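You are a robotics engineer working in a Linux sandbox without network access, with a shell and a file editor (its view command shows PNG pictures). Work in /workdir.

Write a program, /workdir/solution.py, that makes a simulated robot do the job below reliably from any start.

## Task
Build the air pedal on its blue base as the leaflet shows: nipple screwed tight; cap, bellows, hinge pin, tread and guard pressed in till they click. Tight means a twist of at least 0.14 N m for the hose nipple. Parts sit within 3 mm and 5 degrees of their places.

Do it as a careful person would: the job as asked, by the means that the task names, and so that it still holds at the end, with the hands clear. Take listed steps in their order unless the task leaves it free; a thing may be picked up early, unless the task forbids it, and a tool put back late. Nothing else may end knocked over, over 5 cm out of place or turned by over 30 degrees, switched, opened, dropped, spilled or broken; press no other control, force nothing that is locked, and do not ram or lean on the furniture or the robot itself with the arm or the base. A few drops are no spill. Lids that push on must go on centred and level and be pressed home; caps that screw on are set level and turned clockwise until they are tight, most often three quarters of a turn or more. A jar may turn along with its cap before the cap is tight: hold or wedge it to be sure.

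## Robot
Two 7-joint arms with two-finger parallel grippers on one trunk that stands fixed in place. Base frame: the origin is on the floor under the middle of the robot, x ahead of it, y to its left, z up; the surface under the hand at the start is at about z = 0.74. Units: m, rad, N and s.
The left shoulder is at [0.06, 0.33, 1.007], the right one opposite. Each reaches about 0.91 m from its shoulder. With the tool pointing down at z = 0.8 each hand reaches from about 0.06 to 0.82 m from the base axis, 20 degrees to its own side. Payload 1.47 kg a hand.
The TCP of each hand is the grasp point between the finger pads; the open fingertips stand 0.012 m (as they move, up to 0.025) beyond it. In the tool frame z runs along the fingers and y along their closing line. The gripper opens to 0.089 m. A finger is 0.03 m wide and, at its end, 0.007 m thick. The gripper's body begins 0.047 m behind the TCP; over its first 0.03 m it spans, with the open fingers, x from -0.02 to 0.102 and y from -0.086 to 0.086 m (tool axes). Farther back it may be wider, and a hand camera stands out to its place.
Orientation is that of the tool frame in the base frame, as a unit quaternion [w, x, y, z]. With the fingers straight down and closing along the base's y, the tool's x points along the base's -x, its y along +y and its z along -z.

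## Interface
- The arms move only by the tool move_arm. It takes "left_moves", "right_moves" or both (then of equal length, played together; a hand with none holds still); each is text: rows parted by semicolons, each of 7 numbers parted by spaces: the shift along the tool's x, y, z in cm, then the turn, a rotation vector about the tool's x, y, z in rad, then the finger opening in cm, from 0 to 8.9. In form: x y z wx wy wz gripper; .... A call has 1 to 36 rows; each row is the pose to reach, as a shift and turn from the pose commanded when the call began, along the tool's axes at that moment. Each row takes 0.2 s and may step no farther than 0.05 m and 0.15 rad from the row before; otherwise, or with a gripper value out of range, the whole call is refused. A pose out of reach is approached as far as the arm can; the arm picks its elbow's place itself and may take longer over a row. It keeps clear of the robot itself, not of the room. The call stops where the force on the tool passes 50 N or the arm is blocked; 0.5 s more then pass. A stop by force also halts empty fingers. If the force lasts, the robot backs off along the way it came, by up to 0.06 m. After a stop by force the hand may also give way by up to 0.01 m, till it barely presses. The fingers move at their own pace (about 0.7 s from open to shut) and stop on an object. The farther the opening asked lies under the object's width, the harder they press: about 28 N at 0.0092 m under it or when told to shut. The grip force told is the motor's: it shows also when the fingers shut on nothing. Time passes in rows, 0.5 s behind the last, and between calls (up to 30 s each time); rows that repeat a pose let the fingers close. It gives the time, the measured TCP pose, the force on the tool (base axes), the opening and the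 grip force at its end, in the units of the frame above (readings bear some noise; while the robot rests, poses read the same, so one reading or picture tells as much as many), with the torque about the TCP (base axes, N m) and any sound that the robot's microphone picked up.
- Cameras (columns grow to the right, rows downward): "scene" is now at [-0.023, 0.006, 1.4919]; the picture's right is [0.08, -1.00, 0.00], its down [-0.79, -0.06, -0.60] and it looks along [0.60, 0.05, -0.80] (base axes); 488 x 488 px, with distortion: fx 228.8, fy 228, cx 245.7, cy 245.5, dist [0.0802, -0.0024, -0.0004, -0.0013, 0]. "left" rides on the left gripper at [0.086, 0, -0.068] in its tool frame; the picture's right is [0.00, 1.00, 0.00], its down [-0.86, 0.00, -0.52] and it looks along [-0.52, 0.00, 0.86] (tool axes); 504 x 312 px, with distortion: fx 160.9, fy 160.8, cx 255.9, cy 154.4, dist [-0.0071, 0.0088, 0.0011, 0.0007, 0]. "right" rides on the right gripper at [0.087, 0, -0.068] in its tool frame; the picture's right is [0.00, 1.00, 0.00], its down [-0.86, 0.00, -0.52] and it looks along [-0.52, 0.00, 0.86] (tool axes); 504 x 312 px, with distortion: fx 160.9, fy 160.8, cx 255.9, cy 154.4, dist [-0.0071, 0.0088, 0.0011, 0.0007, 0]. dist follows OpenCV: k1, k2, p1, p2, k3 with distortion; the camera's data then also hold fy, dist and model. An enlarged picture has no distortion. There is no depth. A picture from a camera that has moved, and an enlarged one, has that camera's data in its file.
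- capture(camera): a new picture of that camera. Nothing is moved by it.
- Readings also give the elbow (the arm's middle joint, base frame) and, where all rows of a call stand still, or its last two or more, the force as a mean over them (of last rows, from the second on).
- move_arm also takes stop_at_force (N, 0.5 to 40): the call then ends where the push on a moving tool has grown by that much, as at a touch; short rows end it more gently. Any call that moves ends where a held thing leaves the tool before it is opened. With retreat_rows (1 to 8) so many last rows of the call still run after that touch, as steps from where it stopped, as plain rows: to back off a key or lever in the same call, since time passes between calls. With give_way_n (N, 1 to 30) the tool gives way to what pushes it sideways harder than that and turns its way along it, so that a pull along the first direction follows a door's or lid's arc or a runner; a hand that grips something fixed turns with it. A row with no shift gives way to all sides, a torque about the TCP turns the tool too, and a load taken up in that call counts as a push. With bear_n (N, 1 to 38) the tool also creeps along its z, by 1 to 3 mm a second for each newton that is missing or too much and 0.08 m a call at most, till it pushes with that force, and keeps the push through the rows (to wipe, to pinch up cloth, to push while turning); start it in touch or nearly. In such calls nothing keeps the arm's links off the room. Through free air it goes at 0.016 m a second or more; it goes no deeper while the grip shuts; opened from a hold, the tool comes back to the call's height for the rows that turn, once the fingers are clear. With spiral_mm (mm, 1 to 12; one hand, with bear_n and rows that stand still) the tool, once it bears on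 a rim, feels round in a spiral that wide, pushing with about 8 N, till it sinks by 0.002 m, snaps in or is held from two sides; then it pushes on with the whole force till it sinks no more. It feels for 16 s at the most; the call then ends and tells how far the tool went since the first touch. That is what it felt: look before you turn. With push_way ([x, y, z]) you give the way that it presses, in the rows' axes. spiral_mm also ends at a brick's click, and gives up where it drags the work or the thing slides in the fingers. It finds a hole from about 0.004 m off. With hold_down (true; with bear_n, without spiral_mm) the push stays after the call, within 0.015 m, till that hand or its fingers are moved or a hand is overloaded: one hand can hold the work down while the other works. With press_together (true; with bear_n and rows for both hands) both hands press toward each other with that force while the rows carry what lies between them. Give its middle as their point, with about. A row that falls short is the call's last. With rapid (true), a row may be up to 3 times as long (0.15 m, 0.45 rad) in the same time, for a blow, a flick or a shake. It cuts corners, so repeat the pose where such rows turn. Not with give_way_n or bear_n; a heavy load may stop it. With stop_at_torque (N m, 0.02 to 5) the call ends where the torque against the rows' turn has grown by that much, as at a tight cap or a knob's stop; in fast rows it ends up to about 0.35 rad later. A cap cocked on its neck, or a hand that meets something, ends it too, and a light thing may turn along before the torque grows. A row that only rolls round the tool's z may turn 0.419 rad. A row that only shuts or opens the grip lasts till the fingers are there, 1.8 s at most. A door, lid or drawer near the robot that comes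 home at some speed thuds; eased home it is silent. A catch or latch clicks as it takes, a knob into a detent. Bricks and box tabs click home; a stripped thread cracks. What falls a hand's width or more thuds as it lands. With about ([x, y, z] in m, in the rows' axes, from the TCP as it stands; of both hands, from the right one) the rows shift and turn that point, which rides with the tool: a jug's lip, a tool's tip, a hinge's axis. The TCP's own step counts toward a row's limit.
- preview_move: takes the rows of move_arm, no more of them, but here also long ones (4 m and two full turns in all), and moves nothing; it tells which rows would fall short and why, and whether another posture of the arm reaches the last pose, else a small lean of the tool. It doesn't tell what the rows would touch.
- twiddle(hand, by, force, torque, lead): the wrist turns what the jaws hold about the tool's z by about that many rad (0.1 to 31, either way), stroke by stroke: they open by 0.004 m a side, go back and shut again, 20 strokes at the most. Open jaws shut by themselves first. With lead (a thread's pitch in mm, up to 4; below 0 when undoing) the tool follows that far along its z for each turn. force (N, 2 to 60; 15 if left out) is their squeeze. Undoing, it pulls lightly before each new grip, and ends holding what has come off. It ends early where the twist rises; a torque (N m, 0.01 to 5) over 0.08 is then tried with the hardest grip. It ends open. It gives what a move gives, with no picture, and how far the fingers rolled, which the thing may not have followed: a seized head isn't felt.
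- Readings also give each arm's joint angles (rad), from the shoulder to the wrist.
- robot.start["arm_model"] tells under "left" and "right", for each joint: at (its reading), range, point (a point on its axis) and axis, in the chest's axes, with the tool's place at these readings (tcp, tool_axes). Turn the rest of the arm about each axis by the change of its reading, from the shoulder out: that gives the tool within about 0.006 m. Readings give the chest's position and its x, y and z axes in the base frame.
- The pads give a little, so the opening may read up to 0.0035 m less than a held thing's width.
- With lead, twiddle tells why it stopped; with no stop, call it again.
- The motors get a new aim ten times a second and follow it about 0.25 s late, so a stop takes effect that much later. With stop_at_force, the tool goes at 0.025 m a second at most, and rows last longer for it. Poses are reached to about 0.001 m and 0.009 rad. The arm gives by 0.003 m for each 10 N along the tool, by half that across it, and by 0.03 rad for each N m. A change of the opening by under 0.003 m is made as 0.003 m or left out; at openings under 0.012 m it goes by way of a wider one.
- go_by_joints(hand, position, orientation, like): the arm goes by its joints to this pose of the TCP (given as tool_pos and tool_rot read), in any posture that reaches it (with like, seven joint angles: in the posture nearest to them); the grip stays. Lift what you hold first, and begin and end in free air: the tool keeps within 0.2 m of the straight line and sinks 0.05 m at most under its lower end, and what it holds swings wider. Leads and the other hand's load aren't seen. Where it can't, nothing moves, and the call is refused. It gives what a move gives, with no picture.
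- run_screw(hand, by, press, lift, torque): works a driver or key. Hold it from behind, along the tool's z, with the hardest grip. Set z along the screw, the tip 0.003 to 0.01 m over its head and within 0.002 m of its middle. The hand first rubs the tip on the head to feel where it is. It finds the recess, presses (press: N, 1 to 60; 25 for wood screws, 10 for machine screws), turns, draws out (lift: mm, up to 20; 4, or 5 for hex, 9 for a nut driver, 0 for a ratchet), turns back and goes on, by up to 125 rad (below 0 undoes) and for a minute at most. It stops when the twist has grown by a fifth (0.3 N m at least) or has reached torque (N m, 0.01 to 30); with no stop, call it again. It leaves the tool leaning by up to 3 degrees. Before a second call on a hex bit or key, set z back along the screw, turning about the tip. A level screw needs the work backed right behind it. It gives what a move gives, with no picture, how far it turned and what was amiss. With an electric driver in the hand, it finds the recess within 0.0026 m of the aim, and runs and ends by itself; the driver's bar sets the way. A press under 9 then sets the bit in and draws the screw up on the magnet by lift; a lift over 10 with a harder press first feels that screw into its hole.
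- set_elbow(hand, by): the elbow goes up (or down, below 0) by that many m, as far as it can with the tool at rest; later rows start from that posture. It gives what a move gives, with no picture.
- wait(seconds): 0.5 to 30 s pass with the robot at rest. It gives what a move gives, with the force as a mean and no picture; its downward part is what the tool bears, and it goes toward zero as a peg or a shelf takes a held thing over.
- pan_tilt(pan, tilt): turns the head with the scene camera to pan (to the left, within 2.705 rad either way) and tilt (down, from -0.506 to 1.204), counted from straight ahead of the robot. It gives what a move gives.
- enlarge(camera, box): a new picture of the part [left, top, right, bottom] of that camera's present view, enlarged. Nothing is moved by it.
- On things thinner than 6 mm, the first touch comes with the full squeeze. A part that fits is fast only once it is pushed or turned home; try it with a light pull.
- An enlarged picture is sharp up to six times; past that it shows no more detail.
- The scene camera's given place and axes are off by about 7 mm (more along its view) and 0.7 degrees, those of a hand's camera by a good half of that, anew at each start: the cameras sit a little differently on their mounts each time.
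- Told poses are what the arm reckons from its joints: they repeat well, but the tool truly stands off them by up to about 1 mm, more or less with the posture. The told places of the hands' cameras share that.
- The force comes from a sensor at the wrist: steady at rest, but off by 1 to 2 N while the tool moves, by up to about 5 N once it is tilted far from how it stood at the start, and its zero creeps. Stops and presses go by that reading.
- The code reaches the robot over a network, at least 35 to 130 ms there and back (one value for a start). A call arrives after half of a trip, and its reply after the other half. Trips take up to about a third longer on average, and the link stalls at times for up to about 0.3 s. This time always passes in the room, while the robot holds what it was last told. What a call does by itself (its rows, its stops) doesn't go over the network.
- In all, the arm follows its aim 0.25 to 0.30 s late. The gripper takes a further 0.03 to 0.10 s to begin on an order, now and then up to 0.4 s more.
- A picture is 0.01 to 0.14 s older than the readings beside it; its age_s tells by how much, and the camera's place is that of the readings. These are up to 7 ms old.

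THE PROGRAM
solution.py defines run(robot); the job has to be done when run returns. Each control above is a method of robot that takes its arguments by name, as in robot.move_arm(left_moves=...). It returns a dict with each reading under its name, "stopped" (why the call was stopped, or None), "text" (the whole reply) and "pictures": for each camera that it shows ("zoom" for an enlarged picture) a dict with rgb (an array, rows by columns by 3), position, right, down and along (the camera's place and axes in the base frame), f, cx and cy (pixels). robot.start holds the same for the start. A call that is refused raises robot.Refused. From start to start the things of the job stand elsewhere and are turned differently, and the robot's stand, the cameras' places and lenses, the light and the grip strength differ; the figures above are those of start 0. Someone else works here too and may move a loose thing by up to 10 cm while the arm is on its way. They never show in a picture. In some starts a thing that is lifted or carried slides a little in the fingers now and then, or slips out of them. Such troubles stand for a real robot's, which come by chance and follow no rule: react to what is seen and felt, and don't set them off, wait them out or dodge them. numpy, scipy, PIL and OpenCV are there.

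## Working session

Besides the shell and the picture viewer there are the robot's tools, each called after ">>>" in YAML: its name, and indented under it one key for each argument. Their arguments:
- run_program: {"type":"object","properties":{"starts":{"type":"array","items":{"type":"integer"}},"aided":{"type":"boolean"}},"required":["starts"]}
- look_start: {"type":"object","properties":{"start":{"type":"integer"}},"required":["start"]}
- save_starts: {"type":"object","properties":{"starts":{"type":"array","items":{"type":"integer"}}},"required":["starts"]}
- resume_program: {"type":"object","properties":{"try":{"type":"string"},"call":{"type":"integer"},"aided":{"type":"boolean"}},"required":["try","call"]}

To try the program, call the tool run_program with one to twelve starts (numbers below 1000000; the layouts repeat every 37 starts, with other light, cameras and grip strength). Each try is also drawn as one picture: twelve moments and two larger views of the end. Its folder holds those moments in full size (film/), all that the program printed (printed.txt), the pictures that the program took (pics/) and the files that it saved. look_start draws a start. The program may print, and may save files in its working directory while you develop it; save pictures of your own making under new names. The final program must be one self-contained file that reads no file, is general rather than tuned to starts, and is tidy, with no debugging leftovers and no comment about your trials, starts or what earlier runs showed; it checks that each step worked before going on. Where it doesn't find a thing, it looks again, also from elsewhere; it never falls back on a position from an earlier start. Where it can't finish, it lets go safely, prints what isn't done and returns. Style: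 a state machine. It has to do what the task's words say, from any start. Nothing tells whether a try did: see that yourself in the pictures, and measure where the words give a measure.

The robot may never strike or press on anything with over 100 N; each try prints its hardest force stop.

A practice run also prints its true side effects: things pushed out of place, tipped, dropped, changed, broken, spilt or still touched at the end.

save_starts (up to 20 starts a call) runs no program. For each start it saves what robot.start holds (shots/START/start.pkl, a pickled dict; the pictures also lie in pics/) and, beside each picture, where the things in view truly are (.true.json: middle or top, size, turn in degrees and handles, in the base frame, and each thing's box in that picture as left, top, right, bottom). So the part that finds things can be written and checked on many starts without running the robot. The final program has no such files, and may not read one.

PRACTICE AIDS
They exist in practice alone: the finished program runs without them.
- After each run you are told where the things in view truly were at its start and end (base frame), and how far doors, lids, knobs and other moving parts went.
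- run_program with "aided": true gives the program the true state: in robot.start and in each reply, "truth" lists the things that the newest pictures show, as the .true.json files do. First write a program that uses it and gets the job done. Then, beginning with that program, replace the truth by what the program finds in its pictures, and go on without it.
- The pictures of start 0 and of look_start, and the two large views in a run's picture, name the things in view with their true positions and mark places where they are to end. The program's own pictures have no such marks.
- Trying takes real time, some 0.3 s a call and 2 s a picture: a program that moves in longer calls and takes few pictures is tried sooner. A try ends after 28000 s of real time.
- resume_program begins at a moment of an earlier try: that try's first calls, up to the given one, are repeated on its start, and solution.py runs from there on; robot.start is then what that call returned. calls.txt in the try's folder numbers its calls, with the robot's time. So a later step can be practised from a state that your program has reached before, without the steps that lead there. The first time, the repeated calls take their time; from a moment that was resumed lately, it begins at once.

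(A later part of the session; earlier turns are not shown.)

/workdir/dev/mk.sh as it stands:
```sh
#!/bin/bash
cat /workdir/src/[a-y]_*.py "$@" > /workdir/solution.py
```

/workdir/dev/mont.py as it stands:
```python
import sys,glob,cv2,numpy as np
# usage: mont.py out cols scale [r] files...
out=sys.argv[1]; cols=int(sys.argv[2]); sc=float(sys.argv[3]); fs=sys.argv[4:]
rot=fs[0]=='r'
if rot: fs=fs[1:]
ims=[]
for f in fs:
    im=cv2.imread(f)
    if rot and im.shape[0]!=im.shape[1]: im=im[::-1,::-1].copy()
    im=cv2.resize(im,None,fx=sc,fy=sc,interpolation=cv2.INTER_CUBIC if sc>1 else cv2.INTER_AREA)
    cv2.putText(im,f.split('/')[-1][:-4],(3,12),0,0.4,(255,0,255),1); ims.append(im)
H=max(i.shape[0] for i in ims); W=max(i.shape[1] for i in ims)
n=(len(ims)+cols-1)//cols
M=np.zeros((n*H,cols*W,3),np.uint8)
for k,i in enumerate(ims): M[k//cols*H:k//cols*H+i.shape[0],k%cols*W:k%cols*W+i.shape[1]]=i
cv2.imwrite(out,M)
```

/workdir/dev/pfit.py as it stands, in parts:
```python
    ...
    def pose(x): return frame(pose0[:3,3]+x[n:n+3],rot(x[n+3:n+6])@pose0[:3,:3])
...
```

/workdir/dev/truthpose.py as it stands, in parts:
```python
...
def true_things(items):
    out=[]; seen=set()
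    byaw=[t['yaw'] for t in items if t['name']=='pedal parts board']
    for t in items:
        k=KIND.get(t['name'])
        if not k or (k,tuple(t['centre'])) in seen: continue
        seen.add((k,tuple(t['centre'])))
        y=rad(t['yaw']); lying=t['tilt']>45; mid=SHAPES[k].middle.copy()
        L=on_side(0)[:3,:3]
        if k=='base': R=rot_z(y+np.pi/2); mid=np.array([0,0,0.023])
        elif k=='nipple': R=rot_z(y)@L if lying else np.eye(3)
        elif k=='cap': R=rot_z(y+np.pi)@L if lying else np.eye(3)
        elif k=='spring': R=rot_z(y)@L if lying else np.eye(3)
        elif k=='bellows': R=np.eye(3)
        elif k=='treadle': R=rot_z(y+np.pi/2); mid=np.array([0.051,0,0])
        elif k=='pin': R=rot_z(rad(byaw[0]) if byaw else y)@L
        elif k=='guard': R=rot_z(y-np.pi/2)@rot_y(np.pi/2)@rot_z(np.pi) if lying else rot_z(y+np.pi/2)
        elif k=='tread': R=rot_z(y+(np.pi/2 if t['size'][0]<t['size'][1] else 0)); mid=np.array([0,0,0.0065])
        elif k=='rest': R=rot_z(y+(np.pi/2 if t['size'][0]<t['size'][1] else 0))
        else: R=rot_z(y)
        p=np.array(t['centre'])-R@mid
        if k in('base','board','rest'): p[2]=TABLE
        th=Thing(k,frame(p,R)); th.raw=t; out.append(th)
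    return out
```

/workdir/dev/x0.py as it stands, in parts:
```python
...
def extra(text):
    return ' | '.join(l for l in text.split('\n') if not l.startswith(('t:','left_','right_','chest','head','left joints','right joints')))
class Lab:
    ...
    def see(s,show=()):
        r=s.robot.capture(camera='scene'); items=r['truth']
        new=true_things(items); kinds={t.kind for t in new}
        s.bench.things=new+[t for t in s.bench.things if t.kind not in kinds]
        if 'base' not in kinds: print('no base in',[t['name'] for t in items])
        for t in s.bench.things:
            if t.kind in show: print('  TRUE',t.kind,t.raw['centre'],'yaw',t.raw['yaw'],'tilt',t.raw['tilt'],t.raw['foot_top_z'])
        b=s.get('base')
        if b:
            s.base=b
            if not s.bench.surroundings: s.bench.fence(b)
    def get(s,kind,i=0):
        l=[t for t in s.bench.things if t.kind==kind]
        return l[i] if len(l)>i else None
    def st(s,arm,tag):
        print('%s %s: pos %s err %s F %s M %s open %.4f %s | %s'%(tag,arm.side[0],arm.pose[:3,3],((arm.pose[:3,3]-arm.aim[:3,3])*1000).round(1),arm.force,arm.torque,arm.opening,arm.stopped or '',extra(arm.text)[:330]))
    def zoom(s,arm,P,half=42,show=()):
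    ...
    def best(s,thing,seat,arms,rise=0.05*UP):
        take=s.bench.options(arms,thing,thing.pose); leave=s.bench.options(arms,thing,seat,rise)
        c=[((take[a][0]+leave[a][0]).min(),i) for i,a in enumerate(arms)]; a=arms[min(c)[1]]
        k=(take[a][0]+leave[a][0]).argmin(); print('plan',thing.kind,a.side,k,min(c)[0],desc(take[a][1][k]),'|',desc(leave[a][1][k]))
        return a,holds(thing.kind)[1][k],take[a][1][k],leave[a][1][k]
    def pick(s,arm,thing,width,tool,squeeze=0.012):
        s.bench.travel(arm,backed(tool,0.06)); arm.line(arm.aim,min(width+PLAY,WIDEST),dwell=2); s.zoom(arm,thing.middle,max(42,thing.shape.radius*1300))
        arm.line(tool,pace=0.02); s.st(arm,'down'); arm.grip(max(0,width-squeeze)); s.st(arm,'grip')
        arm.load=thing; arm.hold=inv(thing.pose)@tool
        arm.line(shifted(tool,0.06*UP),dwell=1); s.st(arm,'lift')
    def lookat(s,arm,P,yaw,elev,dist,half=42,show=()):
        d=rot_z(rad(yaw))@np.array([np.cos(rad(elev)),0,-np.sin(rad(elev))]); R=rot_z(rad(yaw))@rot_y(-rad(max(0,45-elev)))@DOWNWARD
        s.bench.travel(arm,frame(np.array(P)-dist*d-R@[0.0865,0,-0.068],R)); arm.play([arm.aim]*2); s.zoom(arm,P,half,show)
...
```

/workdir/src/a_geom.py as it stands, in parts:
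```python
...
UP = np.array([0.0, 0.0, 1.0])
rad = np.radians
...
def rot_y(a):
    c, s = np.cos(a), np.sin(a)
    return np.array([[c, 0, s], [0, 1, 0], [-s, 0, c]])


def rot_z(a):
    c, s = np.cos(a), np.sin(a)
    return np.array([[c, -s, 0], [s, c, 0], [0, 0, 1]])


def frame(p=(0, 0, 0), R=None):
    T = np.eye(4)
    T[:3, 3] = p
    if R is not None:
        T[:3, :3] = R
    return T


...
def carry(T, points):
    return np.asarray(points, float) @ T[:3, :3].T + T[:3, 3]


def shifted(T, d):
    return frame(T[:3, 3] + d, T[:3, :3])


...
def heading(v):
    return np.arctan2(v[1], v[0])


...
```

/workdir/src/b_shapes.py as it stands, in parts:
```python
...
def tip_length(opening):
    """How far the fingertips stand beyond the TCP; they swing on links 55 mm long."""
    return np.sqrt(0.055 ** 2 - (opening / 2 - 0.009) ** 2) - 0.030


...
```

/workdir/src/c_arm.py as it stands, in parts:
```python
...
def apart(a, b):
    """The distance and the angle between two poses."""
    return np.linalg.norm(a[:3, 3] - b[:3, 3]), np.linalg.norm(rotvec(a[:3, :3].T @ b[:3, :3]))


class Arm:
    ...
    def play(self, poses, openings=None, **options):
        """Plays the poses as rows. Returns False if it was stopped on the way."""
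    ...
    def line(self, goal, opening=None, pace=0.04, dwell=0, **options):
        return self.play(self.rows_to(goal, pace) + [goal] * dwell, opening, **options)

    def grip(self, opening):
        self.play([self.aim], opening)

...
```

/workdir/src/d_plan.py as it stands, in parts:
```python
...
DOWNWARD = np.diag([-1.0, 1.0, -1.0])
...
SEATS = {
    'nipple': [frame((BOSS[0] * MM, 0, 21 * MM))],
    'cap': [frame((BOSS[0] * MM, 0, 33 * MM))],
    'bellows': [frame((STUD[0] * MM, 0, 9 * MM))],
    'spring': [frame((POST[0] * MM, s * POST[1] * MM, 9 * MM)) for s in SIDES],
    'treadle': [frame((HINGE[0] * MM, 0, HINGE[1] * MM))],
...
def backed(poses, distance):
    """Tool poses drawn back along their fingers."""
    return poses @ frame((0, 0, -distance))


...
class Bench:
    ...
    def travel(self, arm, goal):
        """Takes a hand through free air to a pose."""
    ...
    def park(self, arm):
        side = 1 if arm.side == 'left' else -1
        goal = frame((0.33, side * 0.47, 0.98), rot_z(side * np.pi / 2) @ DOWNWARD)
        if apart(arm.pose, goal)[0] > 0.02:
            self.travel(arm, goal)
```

>>> resume_program:
  try: "014_start0"
  call: 8
  aided: true

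```text
start 0: the program ran to its end; ended at 16 s after 9 calls; force stops 0; side effects: none; picture: runs/015_start0/film.png
truly, at the start (base frame, m): return spring middle [0.729, 0.003, 0.755], turned -79.0 degrees; return spring middle [0.673, -0.165, 0.755], turned -70.0 degrees; pedal treadle middle [0.663, 0.154, 0.753], turned 91.0 degrees; hose nipple middle [0.471, -0.1, 0.752], turned -156.0 degrees; dust cap middle [0.429, -0.05, 0.747], turned -69.0 degrees; air bellows middle [0.416, 0.058, 0.755], turned -24.0 degrees; hinge pin middle [0.51, -0.241, 0.757], turned -40.0 degrees; ribbed tread middle [0.389, 0.177, 0.746], turned 147.0 degrees; toe guard middle [0.661, 0.289, 0.765], turned -36.0 degrees; tread rest middle [0.54, 0.235, 0.748], turned -90.0 degrees; pedal base middle [0.594, 0.0, 0.763], turned -90.0 degrees; pedal parts board middle [0.54, -0.23, 0.75], turned -51.0 degrees; shaft cap middle [0.532, 0.464, 0.756], turned -90.0 degrees
truly, at the end (base frame, m): return spring middle [0.729, 0.003, 0.755], turned -79.0 degrees; return spring middle [0.673, -0.165, 0.755], turned -70.0 degrees; pedal treadle middle [0.663, 0.154, 0.753], turned 91.0 degrees; hose nipple middle [0.397, -0.116, 0.752], turned -70.0 degrees; dust cap middle [0.429, -0.05, 0.747], turned -69.0 degrees; air bellows middle [0.416, 0.058, 0.755], turned -24.0 degrees; hinge pin middle [0.51, -0.241, 0.757], turned -40.0 degrees; ribbed tread middle [0.389, 0.177, 0.746], turned 147.0 degrees; toe guard middle [0.661, 0.289, 0.765], turned -36.0 degrees; pedal parts board middle [0.54, -0.23, 0.75], turned -51.0 degrees; pedal base middle [0.594, 0.0, 0.763], turned -90.0 degrees; green spade terminal middle [0.509, -0.586, 0.743],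 turned -180.0 degrees; green motor wire middle [0.576, -0.509, 0.748]; black spade terminal middle [0.549, -0.586, 0.743], turned -180.0 degrees; tread rest middle [0.54, 0.235, 0.748], turned -90.0 degrees; black motor wire middle [0.598, -0.525, 0.75]
  TRUE nipple [0.397, -0.116, 0.752] yaw -70.0 tilt 90 [0.735, 0.769]
g l: pos [ 0.4613 -0.1045  0.7703] err [ 0.5  0.6 -0.1] F [-0.2  1.2  0.2] M [-0.16  0.   -0.1 ] open 0.0314  | 
  TRUE nipple [0.397, -0.116, 0.752] yaw -70.0 tilt 90 [0.735, 0.769]
g l: pos [ 0.4611 -0.1046  0.7714] err [0.3 0.5 1. ] F [-0.5  1.3  0. ] M [-0.16 -0.04 -0.11] open 0.0266  | 
  TRUE nipple [0.397, -0.116, 0.752] yaw -70.0 tilt 90 [0.735, 0.769]
g l: pos [ 0.4611 -0.1046  0.7713] err [0.3 0.5 0.9] F [-0.2  1.1  0.1] M [-0.14  0.   -0.09] open 0.0215  | 
  TRUE nipple [0.397, -0.116, 0.752] yaw -70.0 tilt 90 [0.735, 0.769]
g l: pos [ 0.4611 -0.1046  0.7713] err [0.3 0.5 0.9] F [-0.3  1.2  0.2] M [-0.15  0.   -0.1 ] open 0.0129  | 
  TRUE nipple [0.397, -0.116, 0.752] yaw -70.0 tilt 90 [0.735, 0.769]
```

```bash
cd /workdir; python3 dev/mont.py /tmp/m.png 3 0.9 r runs/015_start0/pics/*zoom.png
```

```text
(no output)
```

View /tmp/m.png

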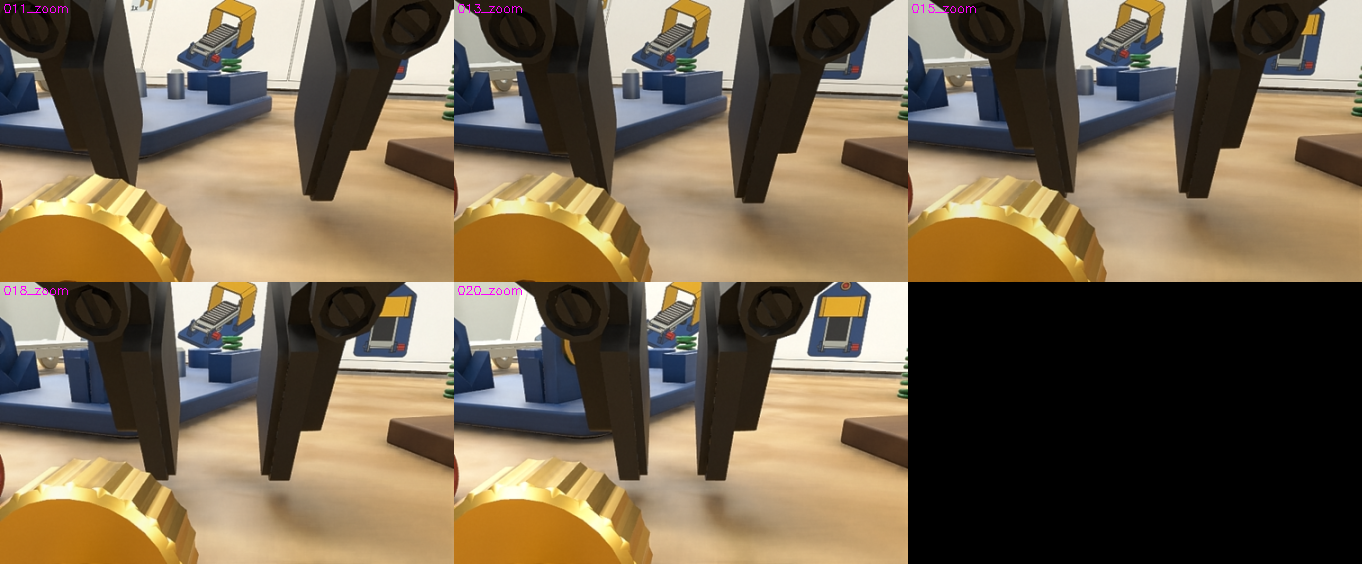

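```bash
cd /workdir; cat >> dev/x0.py <<'E'
def fetch(s,kind,seat,arms=None,i=0,rise=0.05*UP):
    for _ in range(3):
        s.see(); t=s.get(kind,i)
        arm,w,tool,place=s.best(t,seat,arms or s.arms,rise)
        for o in s.arms:
            if o is not arm: s.bench.park(o)
        s.pick(arm,t,w,tool)
        if abs(arm.opening-w)<0.004 and arm.opening>0.001: return arm,t,w,place
        arm.load=None; arm.grip(0.04); s.bench.park(arm)
E
cat > dev/x1.py <<'E'
def run(robot):
    s=Lab(robot); b=s.bench; s.L.asked=0.0124; s.see()
    for a in s.arms: b.park(a)
    s.see(); seat=s.base.pose@SEATS['nipple'][0]
    arm,t,w,place=fetch(s,'nipple',shifted(seat,0.005*UP))
    s.zoom(arm,carry(arm.pose,[0,0,0.018]),50,['nipple'])
    b.travel(arm,shifted(place,0.04*UP)); arm.line(shifted(place,0.010*UP),dwell=2); s.st(arm,'hover'); s.zoom(arm,carry(seat,[0,0,0.01]),60,['nipple'])
    arm.line(shifted(place,-0.004*UP),pace=0.001,stop_at_force=4); s.st(arm,'touch'); s.zoom(arm,carry(seat,[0,0,0.01]),60,['nipple','base'])
    other=s.arms[arm is s.L]; s.lookat(other,carry(seat,[0,0,0.008]),90 if other is s.R else -90,15,0.2)
    arm.grip(w+0.012); s.st(arm,'open'); arm.load=None
    arm.line(backed(arm.aim,0.06),dwell=1); s.zoom(arm,carry(seat,[0,0,0.01]),42,['nipple','base']); s.zoom(other,carry(seat,[0,0,0.008]))
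E
bash dev/mk.sh dev/truthpose.py dev/x0.py dev/x1.py
```

```text
(no output)
```

>>> resume_program:
  try: "014_start0"
  call: 11
  aided: true

```text
start 0: the program ran to its end; ended at 61 s after 35 calls; force stops 0; side effects: none; picture: runs/016_start0/film.png
truly, at the start (base frame, m): return spring middle [0.729, 0.003, 0.755], turned -79.0 degrees; return spring middle [0.673, -0.165, 0.755], turned -70.0 degrees; pedal treadle middle [0.663, 0.154, 0.753], turned 91.0 degrees; hose nipple middle [0.471, -0.1, 0.752], turned -156.0 degrees; dust cap middle [0.429, -0.05, 0.747], turned -69.0 degrees; air bellows middle [0.416, 0.058, 0.755], turned -24.0 degrees; hinge pin middle [0.51, -0.241, 0.757], turned -40.0 degrees; ribbed tread middle [0.389, 0.177, 0.746], turned 147.0 degrees; toe guard middle [0.661, 0.289, 0.765], turned -36.0 degrees; tread rest middle [0.54, 0.235, 0.748], turned -90.0 degrees; pedal base middle [0.594, 0.0, 0.763], turned -90.0 degrees; pedal parts board middle [0.54, -0.23, 0.75], turned -51.0 degrees; shaft cap middle [0.532, 0.464, 0.756], turned -90.0 degrees
truly, at the end (base frame, m): return spring middle [0.729, 0.003, 0.755], turned -79.0 degrees; return spring middle [0.673, -0.165, 0.755], turned -70.0 degrees; pedal treadle middle [0.663, 0.154, 0.753], turned 91.0 degrees; hose nipple middle [0.675, 0.002, 0.774], turned -22.0 degrees; dust cap middle [0.429, -0.05, 0.747], turned -69.0 degrees; air bellows middle [0.416, 0.058, 0.755], turned -24.0 degrees; hinge pin middle [0.51, -0.241, 0.757], turned -40.0 degrees; ribbed tread middle [0.389, 0.177, 0.746], turned 147.0 degrees; toe guard middle [0.661, 0.289, 0.765], turned -36.0 degrees; pedal base middle [0.594, 0.0,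 0.763], turned -90.0 degrees; pedal parts board middle [0.54, -0.23, 0.75], turned -51.0 degrees; leaflet middle [0.871, 0.022, 0.873], turned -89.0 degrees; tread rest middle [0.54, 0.235, 0.748], turned -90.0 degrees; bench motor cord middle [0.751, -0.409, 0.753]; bench motor plug middle [0.843, -0.445, 0.751], turned -180.0 degrees; green motor wire middle [0.576, -0.509, 0.748]
bearing board', 'shaft cap', 'carbon brush', 'shaft collar']
no base in ['return spring', 'return spring', 'pedal treadle', 'hose nipple', 'dust cap', 'air bellows', 'hinge pin', 'ribbed tread', 'toe guard', 'belt pulley', 'carbon brush', 'cooling fan', 'bearing board', 'shaft cap', 'carbon brush', 'shaft collar']
plan nipple right 36 0.8289912532089534 tilt  34 yaw  110 camv | tilt  56 yaw -157 cam^
down r: pos [ 0.4003 -0.1264  0.7707] err [-0.6  0.3 -0.1] F [-0.2  0.2  0.5] M [-0.07 -0.05 -0.02] open 0.0422  | 
grip r: pos [ 0.4002 -0.1273  0.7707] err [-0.7 -0.6 -0.1] F [-0.7  0.6  0.6] M [-0.07 -0.07 -0.04] open 0.0348  | 
lift r: pos [ 0.4008 -0.127   0.8311] err [-0.1 -0.3  0.3] F [-0.3  0.2 -0.1] M [-0.06 -0.05 -0.02] open 0.0348  | 
no base in ['return spring', 'return spring', 'pedal treadle', 'hose nipple', 'dust cap', 'air bellows', 'hinge pin', 'ribbed tread', 'toe guard', 'belt pulley', 'carbon brush', 'cooling fan', 'bearing board', 'shaft cap', 'carbon brush', 'shaft collar']
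plan nipple left 36 1.0430435853197253 tilt  34 yaw   88 camv | tilt  56 yaw  157 cam^
down l: pos [ 0.359  -0.1403  0.7708] err [-0.6  0.1  0. ] F [-0.9  0.2 -0.9] M [-0.01 -0.13 -0.06] open 0.0429  | 
grip l: pos [ 0.3591 -0.1405  0.7712] err [-0.5 -0.1  0.4] F [-0.7  0.1  0.5] M [-0.04 -0.12 -0.05] open 0.0248  | 
lift l: pos [ 0.3594 -0.14    0.8307] err [-0.2  0.4 -0.1] F [-0.6  0.4 -1.5] M [-0.03 -0.1  -0.04] open 0.0248  | 
  TRUE nipple [0.363, -0.128, 0.811] yaw -91.0 tilt 121 [0.788, 0.835]
hover l: pos [0.6547 0.0073 0.7956] err [-1.   0.1 -0.3] F [-0.1  1.7  0.5] M [-0.04  0.12 -0.26] open 0.0248  | 
  TRUE nipple [0.674, 0.002, 0.783] yaw -21.0 tilt 111 [0.762, 0.805]
touch l: pos [0.6561 0.0067 0.7858] err [0. 0. 0.] F [0.3 1.4 2. ] M [-0.05  0.13 -0.27] open 0.0248 stopped in row 15 (left hand): the force on the tool changed by as much as was asked; the commanded pose now lies on the row's line, as far along as the tool got | stopped in row 15 (left hand): the force on the tool changed by as much as was asked; the commanded pose now lies on the row's line, as far along as the tool got
  TRUE nipple [0.675, 0.002, 0.774] yaw -21.0 tilt 111 [0.752, 0.795]
  TRUE base [0.594, 0.0, 0.763] yaw -90.0 tilt 0 [0.74, 0.787]
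open l: pos [0.656  0.0076 0.7856] err [-0.1  0.9 -0.2] F [0.1 1.9 1.3] M [-0.04  0.16 -0.27] open 0.0363  | 
  TRUE nipple [0.675, 0.002, 0.774] yaw -22.0 tilt 110 [0.753, 0.795]
  TRUE base [0.594, 0.0, 0.763] yaw -90.0 tilt 0 [0.74, 0.787]
```

```bash
cd /workdir; python3 dev/mont.py /tmp/m.png 3 0.9 r runs/016_start0/pics/*zoom.png; cat runs/016_start0/calls.txt | tail -1
```

```text
46 61.2 s enlarge
```

View /tmp/m.png

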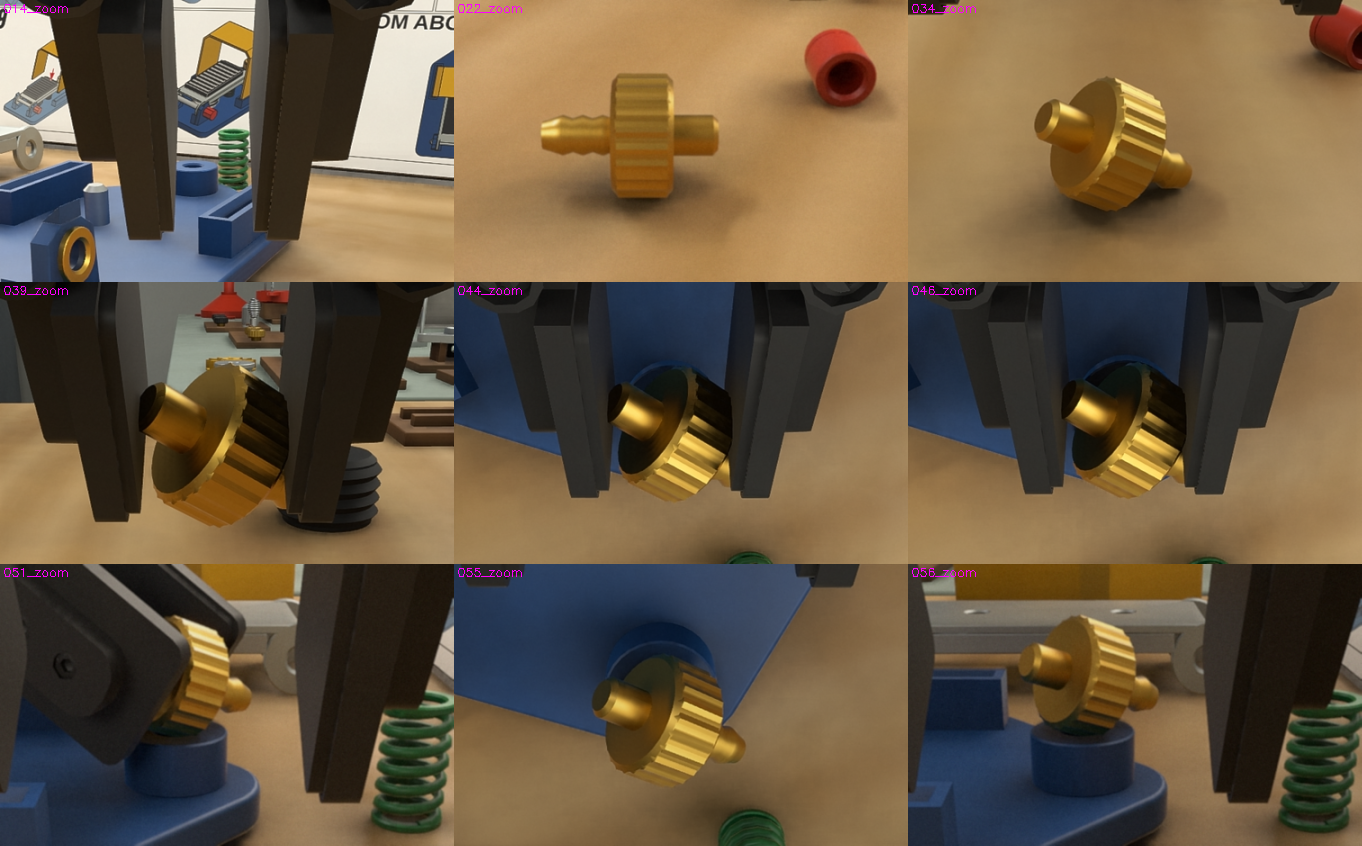

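```bash
cd /workdir; python3 - <<'E'
s=open('dev/truthpose.py').read()
s=s.replace("        elif k=='nipple': R","        elif k=='nipple' and t['yaw']==-70: R=rot_z(rad(-160))@L\n        elif k=='nipple': R")
open('dev/truthpose.py','w').write(s)
s=open('dev/x0.py').read()
s=s.replace("        if 'base' not in kinds: print('no base in',[t['name'] for t in items])\n","").replace("arm.stopped or '',extra(arm.text)[:330]","'STOP' if arm.stopped else '',extra(arm.text)[:330]")
open('dev/x0.py','w').write(s)
E
bash dev/mk.sh dev/truthpose.py dev/x0.py dev/x1.py
```

```text
(no output)
```

>>> resume_program:
  try: "014_start0"
  call: 11
  aided: true

```text
start 0: the program ran to its end; ended at 42 s after 25 calls; force stops 0; side effects: none; picture: runs/017_start0/film.png
truly, at the start (base frame, m): return spring middle [0.729, 0.003, 0.755], turned -79.0 degrees; return spring middle [0.673, -0.165, 0.755], turned -70.0 degrees; pedal treadle middle [0.663, 0.154, 0.753], turned 91.0 degrees; hose nipple middle [0.471, -0.1, 0.752], turned -156.0 degrees; dust cap middle [0.429, -0.05, 0.747], turned -69.0 degrees; air bellows middle [0.416, 0.058, 0.755], turned -24.0 degrees; hinge pin middle [0.51, -0.241, 0.757], turned -40.0 degrees; ribbed tread middle [0.389, 0.177, 0.746], turned 147.0 degrees; toe guard middle [0.661, 0.289, 0.765], turned -36.0 degrees; tread rest middle [0.54, 0.235, 0.748], turned -90.0 degrees; pedal base middle [0.594, 0.0, 0.763], turned -90.0 degrees; pedal parts board middle [0.54, -0.23, 0.75], turned -51.0 degrees; shaft cap middle [0.532, 0.464, 0.756], turned -90.0 degrees
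truly, at the end (base frame, m): return spring middle [0.729, 0.003, 0.755], turned -79.0 degrees; return spring middle [0.673, -0.165, 0.755], turned -70.0 degrees; pedal treadle middle [0.663, 0.154, 0.753], turned 91.0 degrees; hose nipple middle [0.673, 0.0, 0.776], turned 109.0 degrees; dust cap middle [0.429, -0.05, 0.747], turned -69.0 degrees; air bellows middle [0.416, 0.058, 0.755], turned -24.0 degrees; hinge pin middle [0.51, -0.241, 0.757], turned -40.0 degrees; ribbed tread middle [0.389, 0.177, 0.746], turned 147.0 degrees; toe guard middle [0.661, 0.289, 0.765], turned -36.0 degrees; pedal base middle [0.594, 0.0, 0.763], turned -90.0 degrees; pedal parts board middle [0.54, -0.23, 0.75], turned -51.0 degrees; leaflet middle [0.871, 0.022, 0.873], turned -89.0 degrees; tread rest middle [0.54, 0.235, 0.748], turned -90.0 degrees; bench motor cord middle [0.751, -0.409, 0.753]; bench motor plug middle [0.843, -0.445, 0.751], turned -180.0 degrees; green motor wire middle [0.576, -0.509, 0.748]
plan nipple left 36 0.8149521300983222 tilt  34 yaw   20 camv | tilt  56 yaw  157 cam^
down l: pos [ 0.3867 -0.1198  0.7708] err [0.4 0.1 0. ] F [-0.4  0.9  0.6] M [-0.13  0.01 -0.09] open 0.0429  | 
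grip l: pos [ 0.3868 -0.1193  0.7706] err [ 0.5  0.6 -0.2] F [-0.3  1.2  0.4] M [-0.12  0.01 -0.08] open 0.0241  | 
lift l: pos [ 0.3866 -0.1202  0.8308] err [ 0.3 -0.3  0. ] F [-0.4  1.3 -0.5] M [-0.15 -0.03 -0.12] open 0.0241  | 
  TRUE nipple [0.397, -0.116, 0.812] yaw -70.0 tilt 90 [0.795, 0.829]
hover l: pos [0.6557 0.0072 0.7954] err [ 0.   0.  -0.5] F [-0.1  1.8  0.7] M [-0.03  0.15 -0.27] open 0.0241  | 
  TRUE nipple [0.673, 0.0, 0.784] yaw 109.0 tilt 0 [0.767, 0.802]
touch l: pos [0.656  0.0074 0.7867] err [0. 0. 0.] F [0.  2.2 1.1] M [-0.06  0.17 -0.29] open 0.0241 STOP | stopped in row 11 (left hand): the force on the tool changed by as much as was asked; the commanded pose now lies on the row's line, as far along as the tool got
  TRUE nipple [0.673, 0.0, 0.776] yaw 109.0 tilt 0 [0.758, 0.793]
  TRUE base [0.594, 0.0, 0.763] yaw -90.0 tilt 0 [0.74, 0.787]
open l: pos [0.656  0.0074 0.7867] err [0. 0. 0.] F [-0.1  2.1  1.2] M [-0.06  0.14 -0.3 ] open 0.0359  | 
  TRUE nipple [0.673, 0.0, 0.776] yaw 109.0 tilt 0 [0.758, 0.793]
  TRUE base [0.594, 0.0, 0.763] yaw -90.0 tilt 0 [0.74, 0.787]
```

```bash
cd /workdir; python3 dev/mont.py /tmp/m.png 3 0.9 r $(ls runs/017_start0/pics/*zoom.png | tail -6); cat runs/017_start0/calls.txt | tail -1
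```

```text
36 41.8 s enlarge
```

View /tmp/m.png

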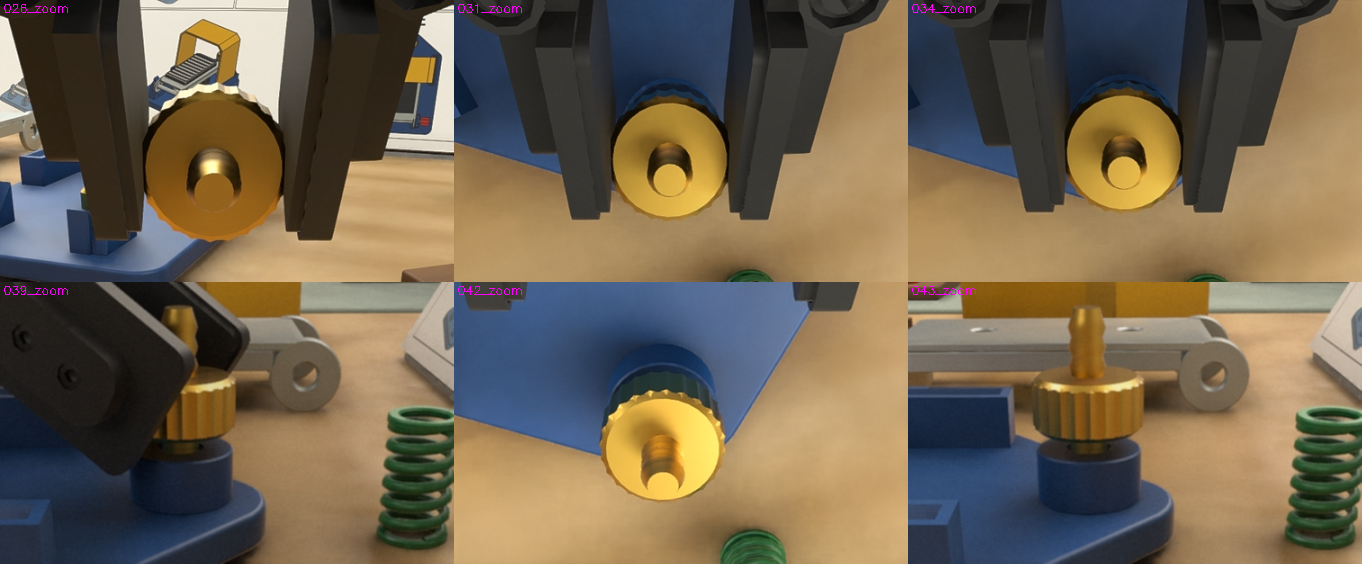

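```bash
cd /workdir; cat > dev/x2.py <<'E'
def run(robot):
    s=Lab(robot); b=s.bench; s.see(); a=s.L; a.asked=0.036
    a.line(shifted(a.aim,0.04*UP))
    C=np.array([0.673,0,0.767])
    def tool(yaw,z,tilt=14):
        R=rot_z(rad(yaw))@rot_y(rad(tilt))@DOWNWARD
        return frame(np.array([C[0],C[1],z])-R@[0,0,tip_length(0.0244)-0.004],R)
    z=0.767+0.0085
    b.travel(a,tool(200,z+0.04)); a.line(tool(200,z),0.036); s.st(a,'down')
    for k in range(9):
        a.grip(0.012); M0=a.torque[2]
        rows=[tool(200-7.5*i,z) for i in range(1,17)]
        a.play(rows,stop_at_torque=0.2); s.st(a,'turn'); print('  dM',a.torque[2]-M0,'yaw',np.degrees(heading(-a.pose[:3,0])),a.text[:8])
        stop=a.stopped
        a.grip(0.036); r=s.zoom(a,C,42,['nipple','base'])
        top=[t for t in r['truth'] if t['name']=='hose nipple'][0]['foot_top_z'][1]; z=top-0.026+0.0085
        if stop: break
        a.play([tool(80+7.5*i,z) for i in range(1,17)])
    s.zoom(s.R,C)
E
bash dev/mk.sh dev/truthpose.py dev/x0.py dev/x2.py
```

```text
(no output)
```

>>> resume_program:
  try: "017_start0"
  call: 36
  aided: true

```text
start 0: the program ran to its end; ended at 135 s after 51 calls; force stops 0; side effects: none; picture: runs/018_start0/film.png
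truly, at the start (base frame, m): return spring middle [0.729, 0.003, 0.755], turned -79.0 degrees; return spring middle [0.673, -0.165, 0.755], turned -70.0 degrees; pedal treadle middle [0.663, 0.154, 0.753], turned 91.0 degrees; hose nipple middle [0.471, -0.1, 0.752], turned -156.0 degrees; dust cap middle [0.429, -0.05, 0.747], turned -69.0 degrees; air bellows middle [0.416, 0.058, 0.755], turned -24.0 degrees; hinge pin middle [0.51, -0.241, 0.757], turned -40.0 degrees; ribbed tread middle [0.389, 0.177, 0.746], turned 147.0 degrees; toe guard middle [0.661, 0.289, 0.765], turned -36.0 degrees; tread rest middle [0.54, 0.235, 0.748], turned -90.0 degrees; pedal base middle [0.594, 0.0, 0.763], turned -90.0 degrees; pedal parts board middle [0.54, -0.23, 0.75], turned -51.0 degrees; shaft cap middle [0.532, 0.464, 0.756], turned -90.0 degrees
truly, at the end (base frame, m): return spring middle [0.729, 0.003, 0.755], turned -79.0 degrees; return spring middle [0.673, -0.165, 0.755], turned -70.0 degrees; pedal treadle middle [0.663, 0.154, 0.753], turned 91.0 degrees; hose nipple middle [0.673, 0.001, 0.773], turned 107.0 degrees; dust cap middle [0.429, -0.05, 0.747], turned -69.0 degrees; air bellows middle [0.416, 0.058, 0.755], turned -24.0 degrees; hinge pin middle [0.51, -0.241, 0.757], turned -40.0 degrees; ribbed tread middle [0.389, 0.177, 0.746], turned 147.0 degrees; toe guard middle [0.661, 0.289, 0.765], turned -36.0 degrees; pedal base middle [0.594, 0.001, 0.763], turned -90.0 degrees; leaflet middle [0.871, 0.022, 0.873], turned -89.0 degrees; pedal parts board middle [0.54, -0.23, 0.75], turned -51.0 degrees; tread rest middle [0.54, 0.235, 0.748], turned -90.0 degrees; bench motor cord middle [0.751, -0.409, 0.753]; bench motor plug middle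 [0.843, -0.445, 0.751], turned -180.0 degrees; green motor wire middle [0.576, -0.509, 0.748]
 0.03 0.04] open 0.0241  | 
  dM 0.07 yaw 80.02233697577101 t: 52.2

  TRUE nipple [0.673, 0.0, 0.775] yaw -11.0 tilt 0 [0.758, 0.793]
  TRUE base [0.594, 0.0, 0.763] yaw -90.0 tilt 0 [0.74, 0.787]
turn l: pos [0.6741 0.0055 0.7956] err [ 0.2  0.5 -0.2] F [0.8 0.1 0.6] M [ 0.06 -0.01  0.06] open 0.0237  | 
  dM 0.08 yaw 80.16896825140343 t: 61.9

  TRUE nipple [0.673, 0.0, 0.775] yaw -131.0 tilt 0 [0.757, 0.792]
  TRUE base [0.594, 0.0, 0.763] yaw -90.0 tilt 0 [0.74, 0.787]
turn l: pos [0.674  0.0057 0.7948] err [0.1 0.7 0. ] F [0.9 0.6 0.6] M [ 0.   -0.02  0.05] open 0.0237  | 
  dM 0.020000000000000004 yaw 79.83853561394682 t: 71.5

  TRUE nipple [0.673, 0.001, 0.775] yaw 109.0 tilt 0 [0.757, 0.792]
  TRUE base [0.594, 0.001, 0.763] yaw -90.0 tilt 0 [0.74, 0.787]
turn l: pos [0.674  0.0057 0.7947] err [ 0.1  0.7 -0.1] F [0.2 2.5 0.4] M [ 0.04 -0.02  0.03] open 0.0241  | 
  dM 0.04 yaw 80.09351906963006 t: 81.4

  TRUE nipple [0.673, 0.001, 0.774] yaw -11.0 tilt 0 [0.757, 0.792]
  TRUE base [0.594, 0.001, 0.763] yaw -90.0 tilt 0 [0.74, 0.787]
turn l: pos [0.6739 0.0056 0.7948] err [0.  0.6 0. ] F [-0.3  3.3  0.4] M [-0.03  0.03  0.03] open 0.0237  | 
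  dM 0.05 yaw 80.08439041026129 t: 91.0

  TRUE nipple [0.673, 0.001, 0.774] yaw -132.0 tilt 0 [0.756, 0.791]
  TRUE base [0.594, 0.001, 0.763] yaw -90.0 tilt 0 [0.74, 0.787]
turn l: pos [0.674  0.0061 0.7941] err [0.1 1.1 0.3] F [-0.1  3.3  0.5] M [-0.07  0.01  0.05] open 0.0241  | 
  dM 0.060000000000000005 yaw 79.84774395794209 t: 100.7
  TRUE nipple [0.673, 0.001, 0.774] yaw 108.0 tilt 0 [0.756, 0.791]
  TRUE base [0.594, 0.001, 0.763] yaw -90.0 tilt 0 [0.74, 0.787]
turn l: pos [0.6742 0.0059 0.7937] err [ 0.3  0.9 -0.1] F [1.3 3.2 0.1] M [0.04 0.   0.05] open 0.0241  | 
  dM 0.05 yaw 79.68657888605509 t: 110.4
  TRUE nipple [0.673, 0.001, 0.773] yaw -13.0 tilt 0 [0.756, 0.791]
  TRUE base [0.594, 0.001, 0.763] yaw -90.0 tilt 0 [0.74, 0.787]
turn l: pos [0.674  0.0061 0.794 ] err [0.1 1.1 0.2] F [-0.2  3.1  0.1] M [0.01 0.01 0.03] open 0.0237  | 
  dM 0.019999999999999997 yaw 79.87940376549494 t: 120.3
  TRUE nipple [0.673, 0.001, 0.773] yaw -133.0 tilt 0 [0.755, 0.79]
  TRUE base [0.594, 0.001, 0.763] yaw -90.0 tilt 0 [0.74, 0.787]
turn l: pos [0.6742 0.0058 0.7935] err [0.3 0.8 0.7] F [0.  3.1 0.3] M [0.06 0.04 0.03] open 0.0241  | 
  dM 0.04 yaw 80.02592900213916 t: 130.1
  TRUE nipple [0.673, 0.001, 0.773] yaw 107.0 tilt 0 [0.755, 0.79]
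  TRUE base [0.594, 0.001, 0.763] yaw -90.0 tilt 0 [0.74, 0.787]
```

```bash
cd /workdir; tail -1 runs/018_start0/calls.txt; cat > dev/x2.py <<'E'
def run(robot):
    s=Lab(robot); b=s.bench; a=s.L; a.asked=0.036
    C=np.array([0.673,0.0008,0.764])
    def tool(yaw,z,tilt=14):
        R=rot_z(rad(yaw))@rot_y(rad(tilt))@DOWNWARD
        return frame(np.array([C[0],C[1],z])-R@[0,0,tip_length(0.0244)-0.004],R)
    z=0.764+0.0085
    for k in range(12):
        a.grip(0.012); M0=a.torque[2]
        a.play([tool(200-7.5*i,z-i*0.00002) for i in range(1,21)],stop_at_torque=0.12)
        stop=a.stopped; M1=a.torque[2]; z-=0.0004
        print('  M',M0,M1,'yaw %.1f'%np.degrees(heading(-a.pose[:3,0])),a.force,a.text[:8].strip(),extra(a.text))
        if stop: break
        a.play([a.aim]*2+[tool(50+18.75*i,z) for i in range(1,9)]+[tool(200,z)],0.034,rapid=True); print('  back',apart(a.pose,a.aim))
    s.zoom(s.R,C,42,['nipple','base'])
    for k in range(3):
        a.play([a.aim]*2); print('still',a.torque)
    y=np.degrees(heading(-a.pose[:3,0]))
    for k in range(1,13):
        a.play([tool(y-2.5*k,z)]*2); print(k*2.5,'yaw %.1f'%np.degrees(heading(-a.pose[:3,0])),a.torque,a.force,extra(a.text))
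    a.grip(0.036); print('open',a.torque); s.zoom(s.R,C,42,['nipple','base'])
E
bash dev/mk.sh dev/truthpose.py dev/x0.py dev/x2.py
```

```text
87 135.0 s enlarge
```

>>> resume_program:
  try: "018_start0"
  call: 86
  aided: true

```text
start 0: the program ran to its end; ended at 155 s after 20 calls; force stops 0; side effects: fp nipple is still touched; picture: runs/019_start0/film.png
truly, at the start (base frame, m): return spring middle [0.729, 0.003, 0.755], turned -79.0 degrees; return spring middle [0.673, -0.165, 0.755], turned -70.0 degrees; pedal treadle middle [0.663, 0.154, 0.753], turned 91.0 degrees; hose nipple middle [0.471, -0.1, 0.752], turned -156.0 degrees; dust cap middle [0.429, -0.05, 0.747], turned -69.0 degrees; air bellows middle [0.416, 0.058, 0.755], turned -24.0 degrees; hinge pin middle [0.51, -0.241, 0.757], turned -40.0 degrees; ribbed tread middle [0.389, 0.177, 0.746], turned 147.0 degrees; toe guard middle [0.661, 0.289, 0.765], turned -36.0 degrees; tread rest middle [0.54, 0.235, 0.748], turned -90.0 degrees; pedal base middle [0.594, 0.0, 0.763], turned -90.0 degrees; pedal parts board middle [0.54, -0.23, 0.75], turned -51.0 degrees; shaft cap middle [0.532, 0.464, 0.756], turned -90.0 degrees
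truly, at the end (base frame, m): return spring middle [0.729, 0.003, 0.755], turned -79.0 degrees; return spring middle [0.673, -0.165, 0.755], turned -70.0 degrees; pedal treadle middle [0.663, 0.154, 0.753], turned 91.0 degrees; hose nipple middle [0.674, 0.002, 0.776], turned 81.0 degrees; dust cap middle [0.429, -0.05, 0.747], turned -69.0 degrees; air bellows middle [0.416, 0.058, 0.755], turned -24.0 degrees; hinge pin middle [0.51, -0.241, 0.757], turned -40.0 degrees; ribbed tread middle [0.389, 0.177, 0.746], turned 147.0 degrees; toe guard middle [0.661, 0.289, 0.765], turned -36.0 degrees; pedal base middle [0.595, 0.001, 0.763], turned -89.0 degrees; leaflet middle [0.871, 0.022, 0.873], turned -89.0 degrees; pedal parts board middle [0.54, -0.23, 0.75], turned -51.0 degrees; tread rest middle [0.54, 0.235, 0.748], turned -90.0 degrees; bench motor cord middle [0.751, -0.409, 0.753]; bench motor plug middle [0.843, -0.445, 0.751], turned -180.0 degrees; green motor wire middle [0.576, -0.509, 0.748]
  M -0.04 -0.05 yaw -168.5 [ 0.  -0.8 -0.2] t: 136.9 stopped in row 2 (left hand): the torque grew by the amount asked; the commanded pose is now the measured one
  TRUE nipple [0.673, 0.0, 0.776] yaw 109.0 tilt 0 [0.758, 0.793]
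  TRUE base [0.594, 0.0, 0.763] yaw -90.0 tilt 0 [0.74, 0.787]
still [-0.13  0.01 -0.05]
still [-0.09  0.01 -0.04]
still [-0.1   0.05 -0.05]
2.5 yaw -171.0 [0.01 0.1  0.03] [-9.6 -2.1 16.8] 
5.0 yaw -173.1 [0.09 0.01 0.03] [-12.1  -3.4  28.4] 
7.5 yaw -176.0 [-0.01  0.01 -0.01] [-11.2  -3.6  27. ] 
10.0 yaw -178.3 [0.   0.02 0.01] [-11.3  -3.2  27.1] 
12.5 yaw 179.4 [-0.04  0.06  0.01] [-11.9  -2.9  27.4] 
15.0 yaw 176.6 [-0.07 -0.01  0.  ] [-11.7  -2.9  27.5] 
17.5 yaw 174.2 [-0.12  0.07  0.01] [-12.1  -1.8  28. ] 
20.0 yaw 171.6 [-0.12  0.07  0.  ] [-13.5  -1.2  28.4] 
22.5 yaw 169.4 [-0.11  0.04  0.  ] [-12.6  -1.6  28.2] 
25.0 yaw 166.8 [-0.15  0.08  0.03] [-15.   -0.9  28.9] 
27.5 yaw 164.2 [-0.14  0.19 -0.02] [-14.1  -0.9  29.2] 
30.0 yaw 161.7 [-0.21  0.1   0.03] [-14.2  -1.4  29.2] 
open [-0.13  0.   -0.06]
  TRUE nipple [0.674, 0.002, 0.776] yaw 81.0 tilt 0 [0.758, 0.793]
  TRUE base [0.595, 0.001, 0.763] yaw -89.0 tilt 0 [0.74, 0.787]
```

```bash
cd /workdir; ls runs/019_start0/pics | grep png | tr '\n' ' '; tail -24 runs/019_start0/calls.txt | tr '\n' ';'; head -c 600 runs/018_start0/printed.txt; python3 dev/mont.py /tmp/m.png 3 0.9 r $(ls runs/018_start0/pics/*zoom.png | tail -3) $(ls runs/019_start0/pics/*.png | tail -3)
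```

```text
113_zoom.png 132_zoom.png 83 130.1 s move_arm;84 131.1 s move_arm;85 131.1 s enlarge;86 134.9 s move_arm;87 136.0 s move_arm;88 136.9 s move_arm;89 136.9 s enlarge;90 138.0 s move_arm;91 139.0 s move_arm;92 140.0 s move_arm;93 141.0 s move_arm;94 142.5 s move_arm;95 143.6 s move_arm;96 144.6 s move_arm;97 145.6 s move_arm;98 146.6 s move_arm;99 147.6 s move_arm;100 148.6 s move_arm;101 149.6 s move_arm;102 150.6 s move_arm;103 151.6 s move_arm;104 152.6 s move_arm;105 155.1 s move_arm;106 155.1 s enlarge;down l: pos [ 0.6681 -0.002   0.7955] err [-0.1 -0.3 -0.3] F [-0.4  0.4 -0.1] M [-0.05 -0.03 -0.01] open 0.0359  | 
turn l: pos [0.6743 0.0053 0.7953] err [ 0.4  0.3 -0.5] F [1.3 0.4 0.4] M [0.   0.03 0.04] open 0.0241  | 
  dM 0.07 yaw 80.02233697577101 t: 52.2

  TRUE nipple [0.673, 0.0, 0.775] yaw -11.0 tilt 0 [0.758, 0.793]
  TRUE base [0.594, 0.0, 0.763] yaw -90.0 tilt 0 [0.74, 0.787]
turn l: pos [0.6741 0.0055 0.7956] err [ 0.2  0.5 -0.2] F [0.8 0.1 0.6] M [ 0.06 -0.01  0.06] open 0.0237  | 
  dM 0.08 yaw 80.16896825140343 t: 61.9

  TRUE nipple [0.673, 0.0, 0.775] yaw -131.0 tilt 0 [0.7
```

View /tmp/m.png

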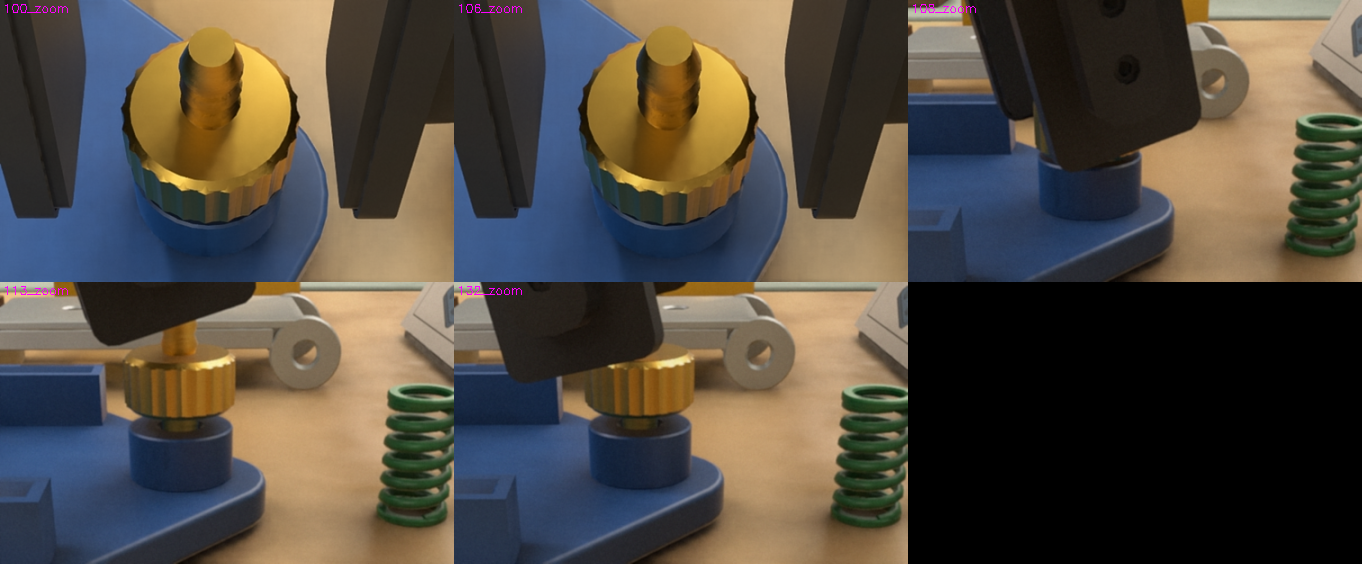

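```bash
cd /workdir; cat > dev/x2.py <<'E'
def run(robot):
    s=Lab(robot); b=s.bench; s.see(); a=s.L; a.asked=0.036
    a.line(shifted(a.aim,0.04*UP))
    C=np.array([0.673,0.0008,0.764])
    def tool(yaw,z,tilt=14):
        R=rot_z(rad(yaw))@rot_y(rad(tilt))@DOWNWARD
        return frame(np.array([C[0],C[1],z])-R@[0,0,tip_length(0.0244)-0.004],R)
    z=0.767+0.0085
    b.travel(a,tool(200,z+0.04)); a.line(tool(200,z),0.036); s.st(a,'down')
    for k in range(20):
        a.grip(0.012); M0=a.torque[2]
        if k<12: a.play([tool(200-25*i,z-i*0.00007) for i in range(1,7)]+[tool(50,z-0.0004)],stop_at_torque=0.15,rapid=True)
        else: a.play([tool(200-7.5*i,z-i*0.00002) for i in range(1,21)],stop_at_torque=0.15)
        stop=a.stopped; M1=a.torque[2]; z-=0.0004
        print('  M',M0,M1,'yaw %.1f'%np.degrees(heading(-a.pose[:3,0])),a.force,a.text[:8].strip(),extra(a.text))
        if stop: break
        a.play([a.aim]*2+[tool(50+25*i,z) for i in range(1,7)]+[tool(200,z)],0.034,rapid=True)
    s.zoom(s.R,C,42,['nipple','base'])
    for k in range(2):
        a.play([a.aim]*2); print('still',a.torque)
    y=np.degrees(heading(-a.pose[:3,0]))
    for k in range(1,13):
        a.play([tool(y-2.5*k,z)]*2); print(k*2.5,'yaw %.1f'%np.degrees(heading(-a.pose[:3,0])),a.torque,a.force,extra(a.text))
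    a.grip(0.036); print('open',a.torque); s.zoom(s.R,C,42,['nipple','base'])
E
bash dev/mk.sh dev/truthpose.py dev/x0.py dev/x2.py
```

```text
(no output)
```

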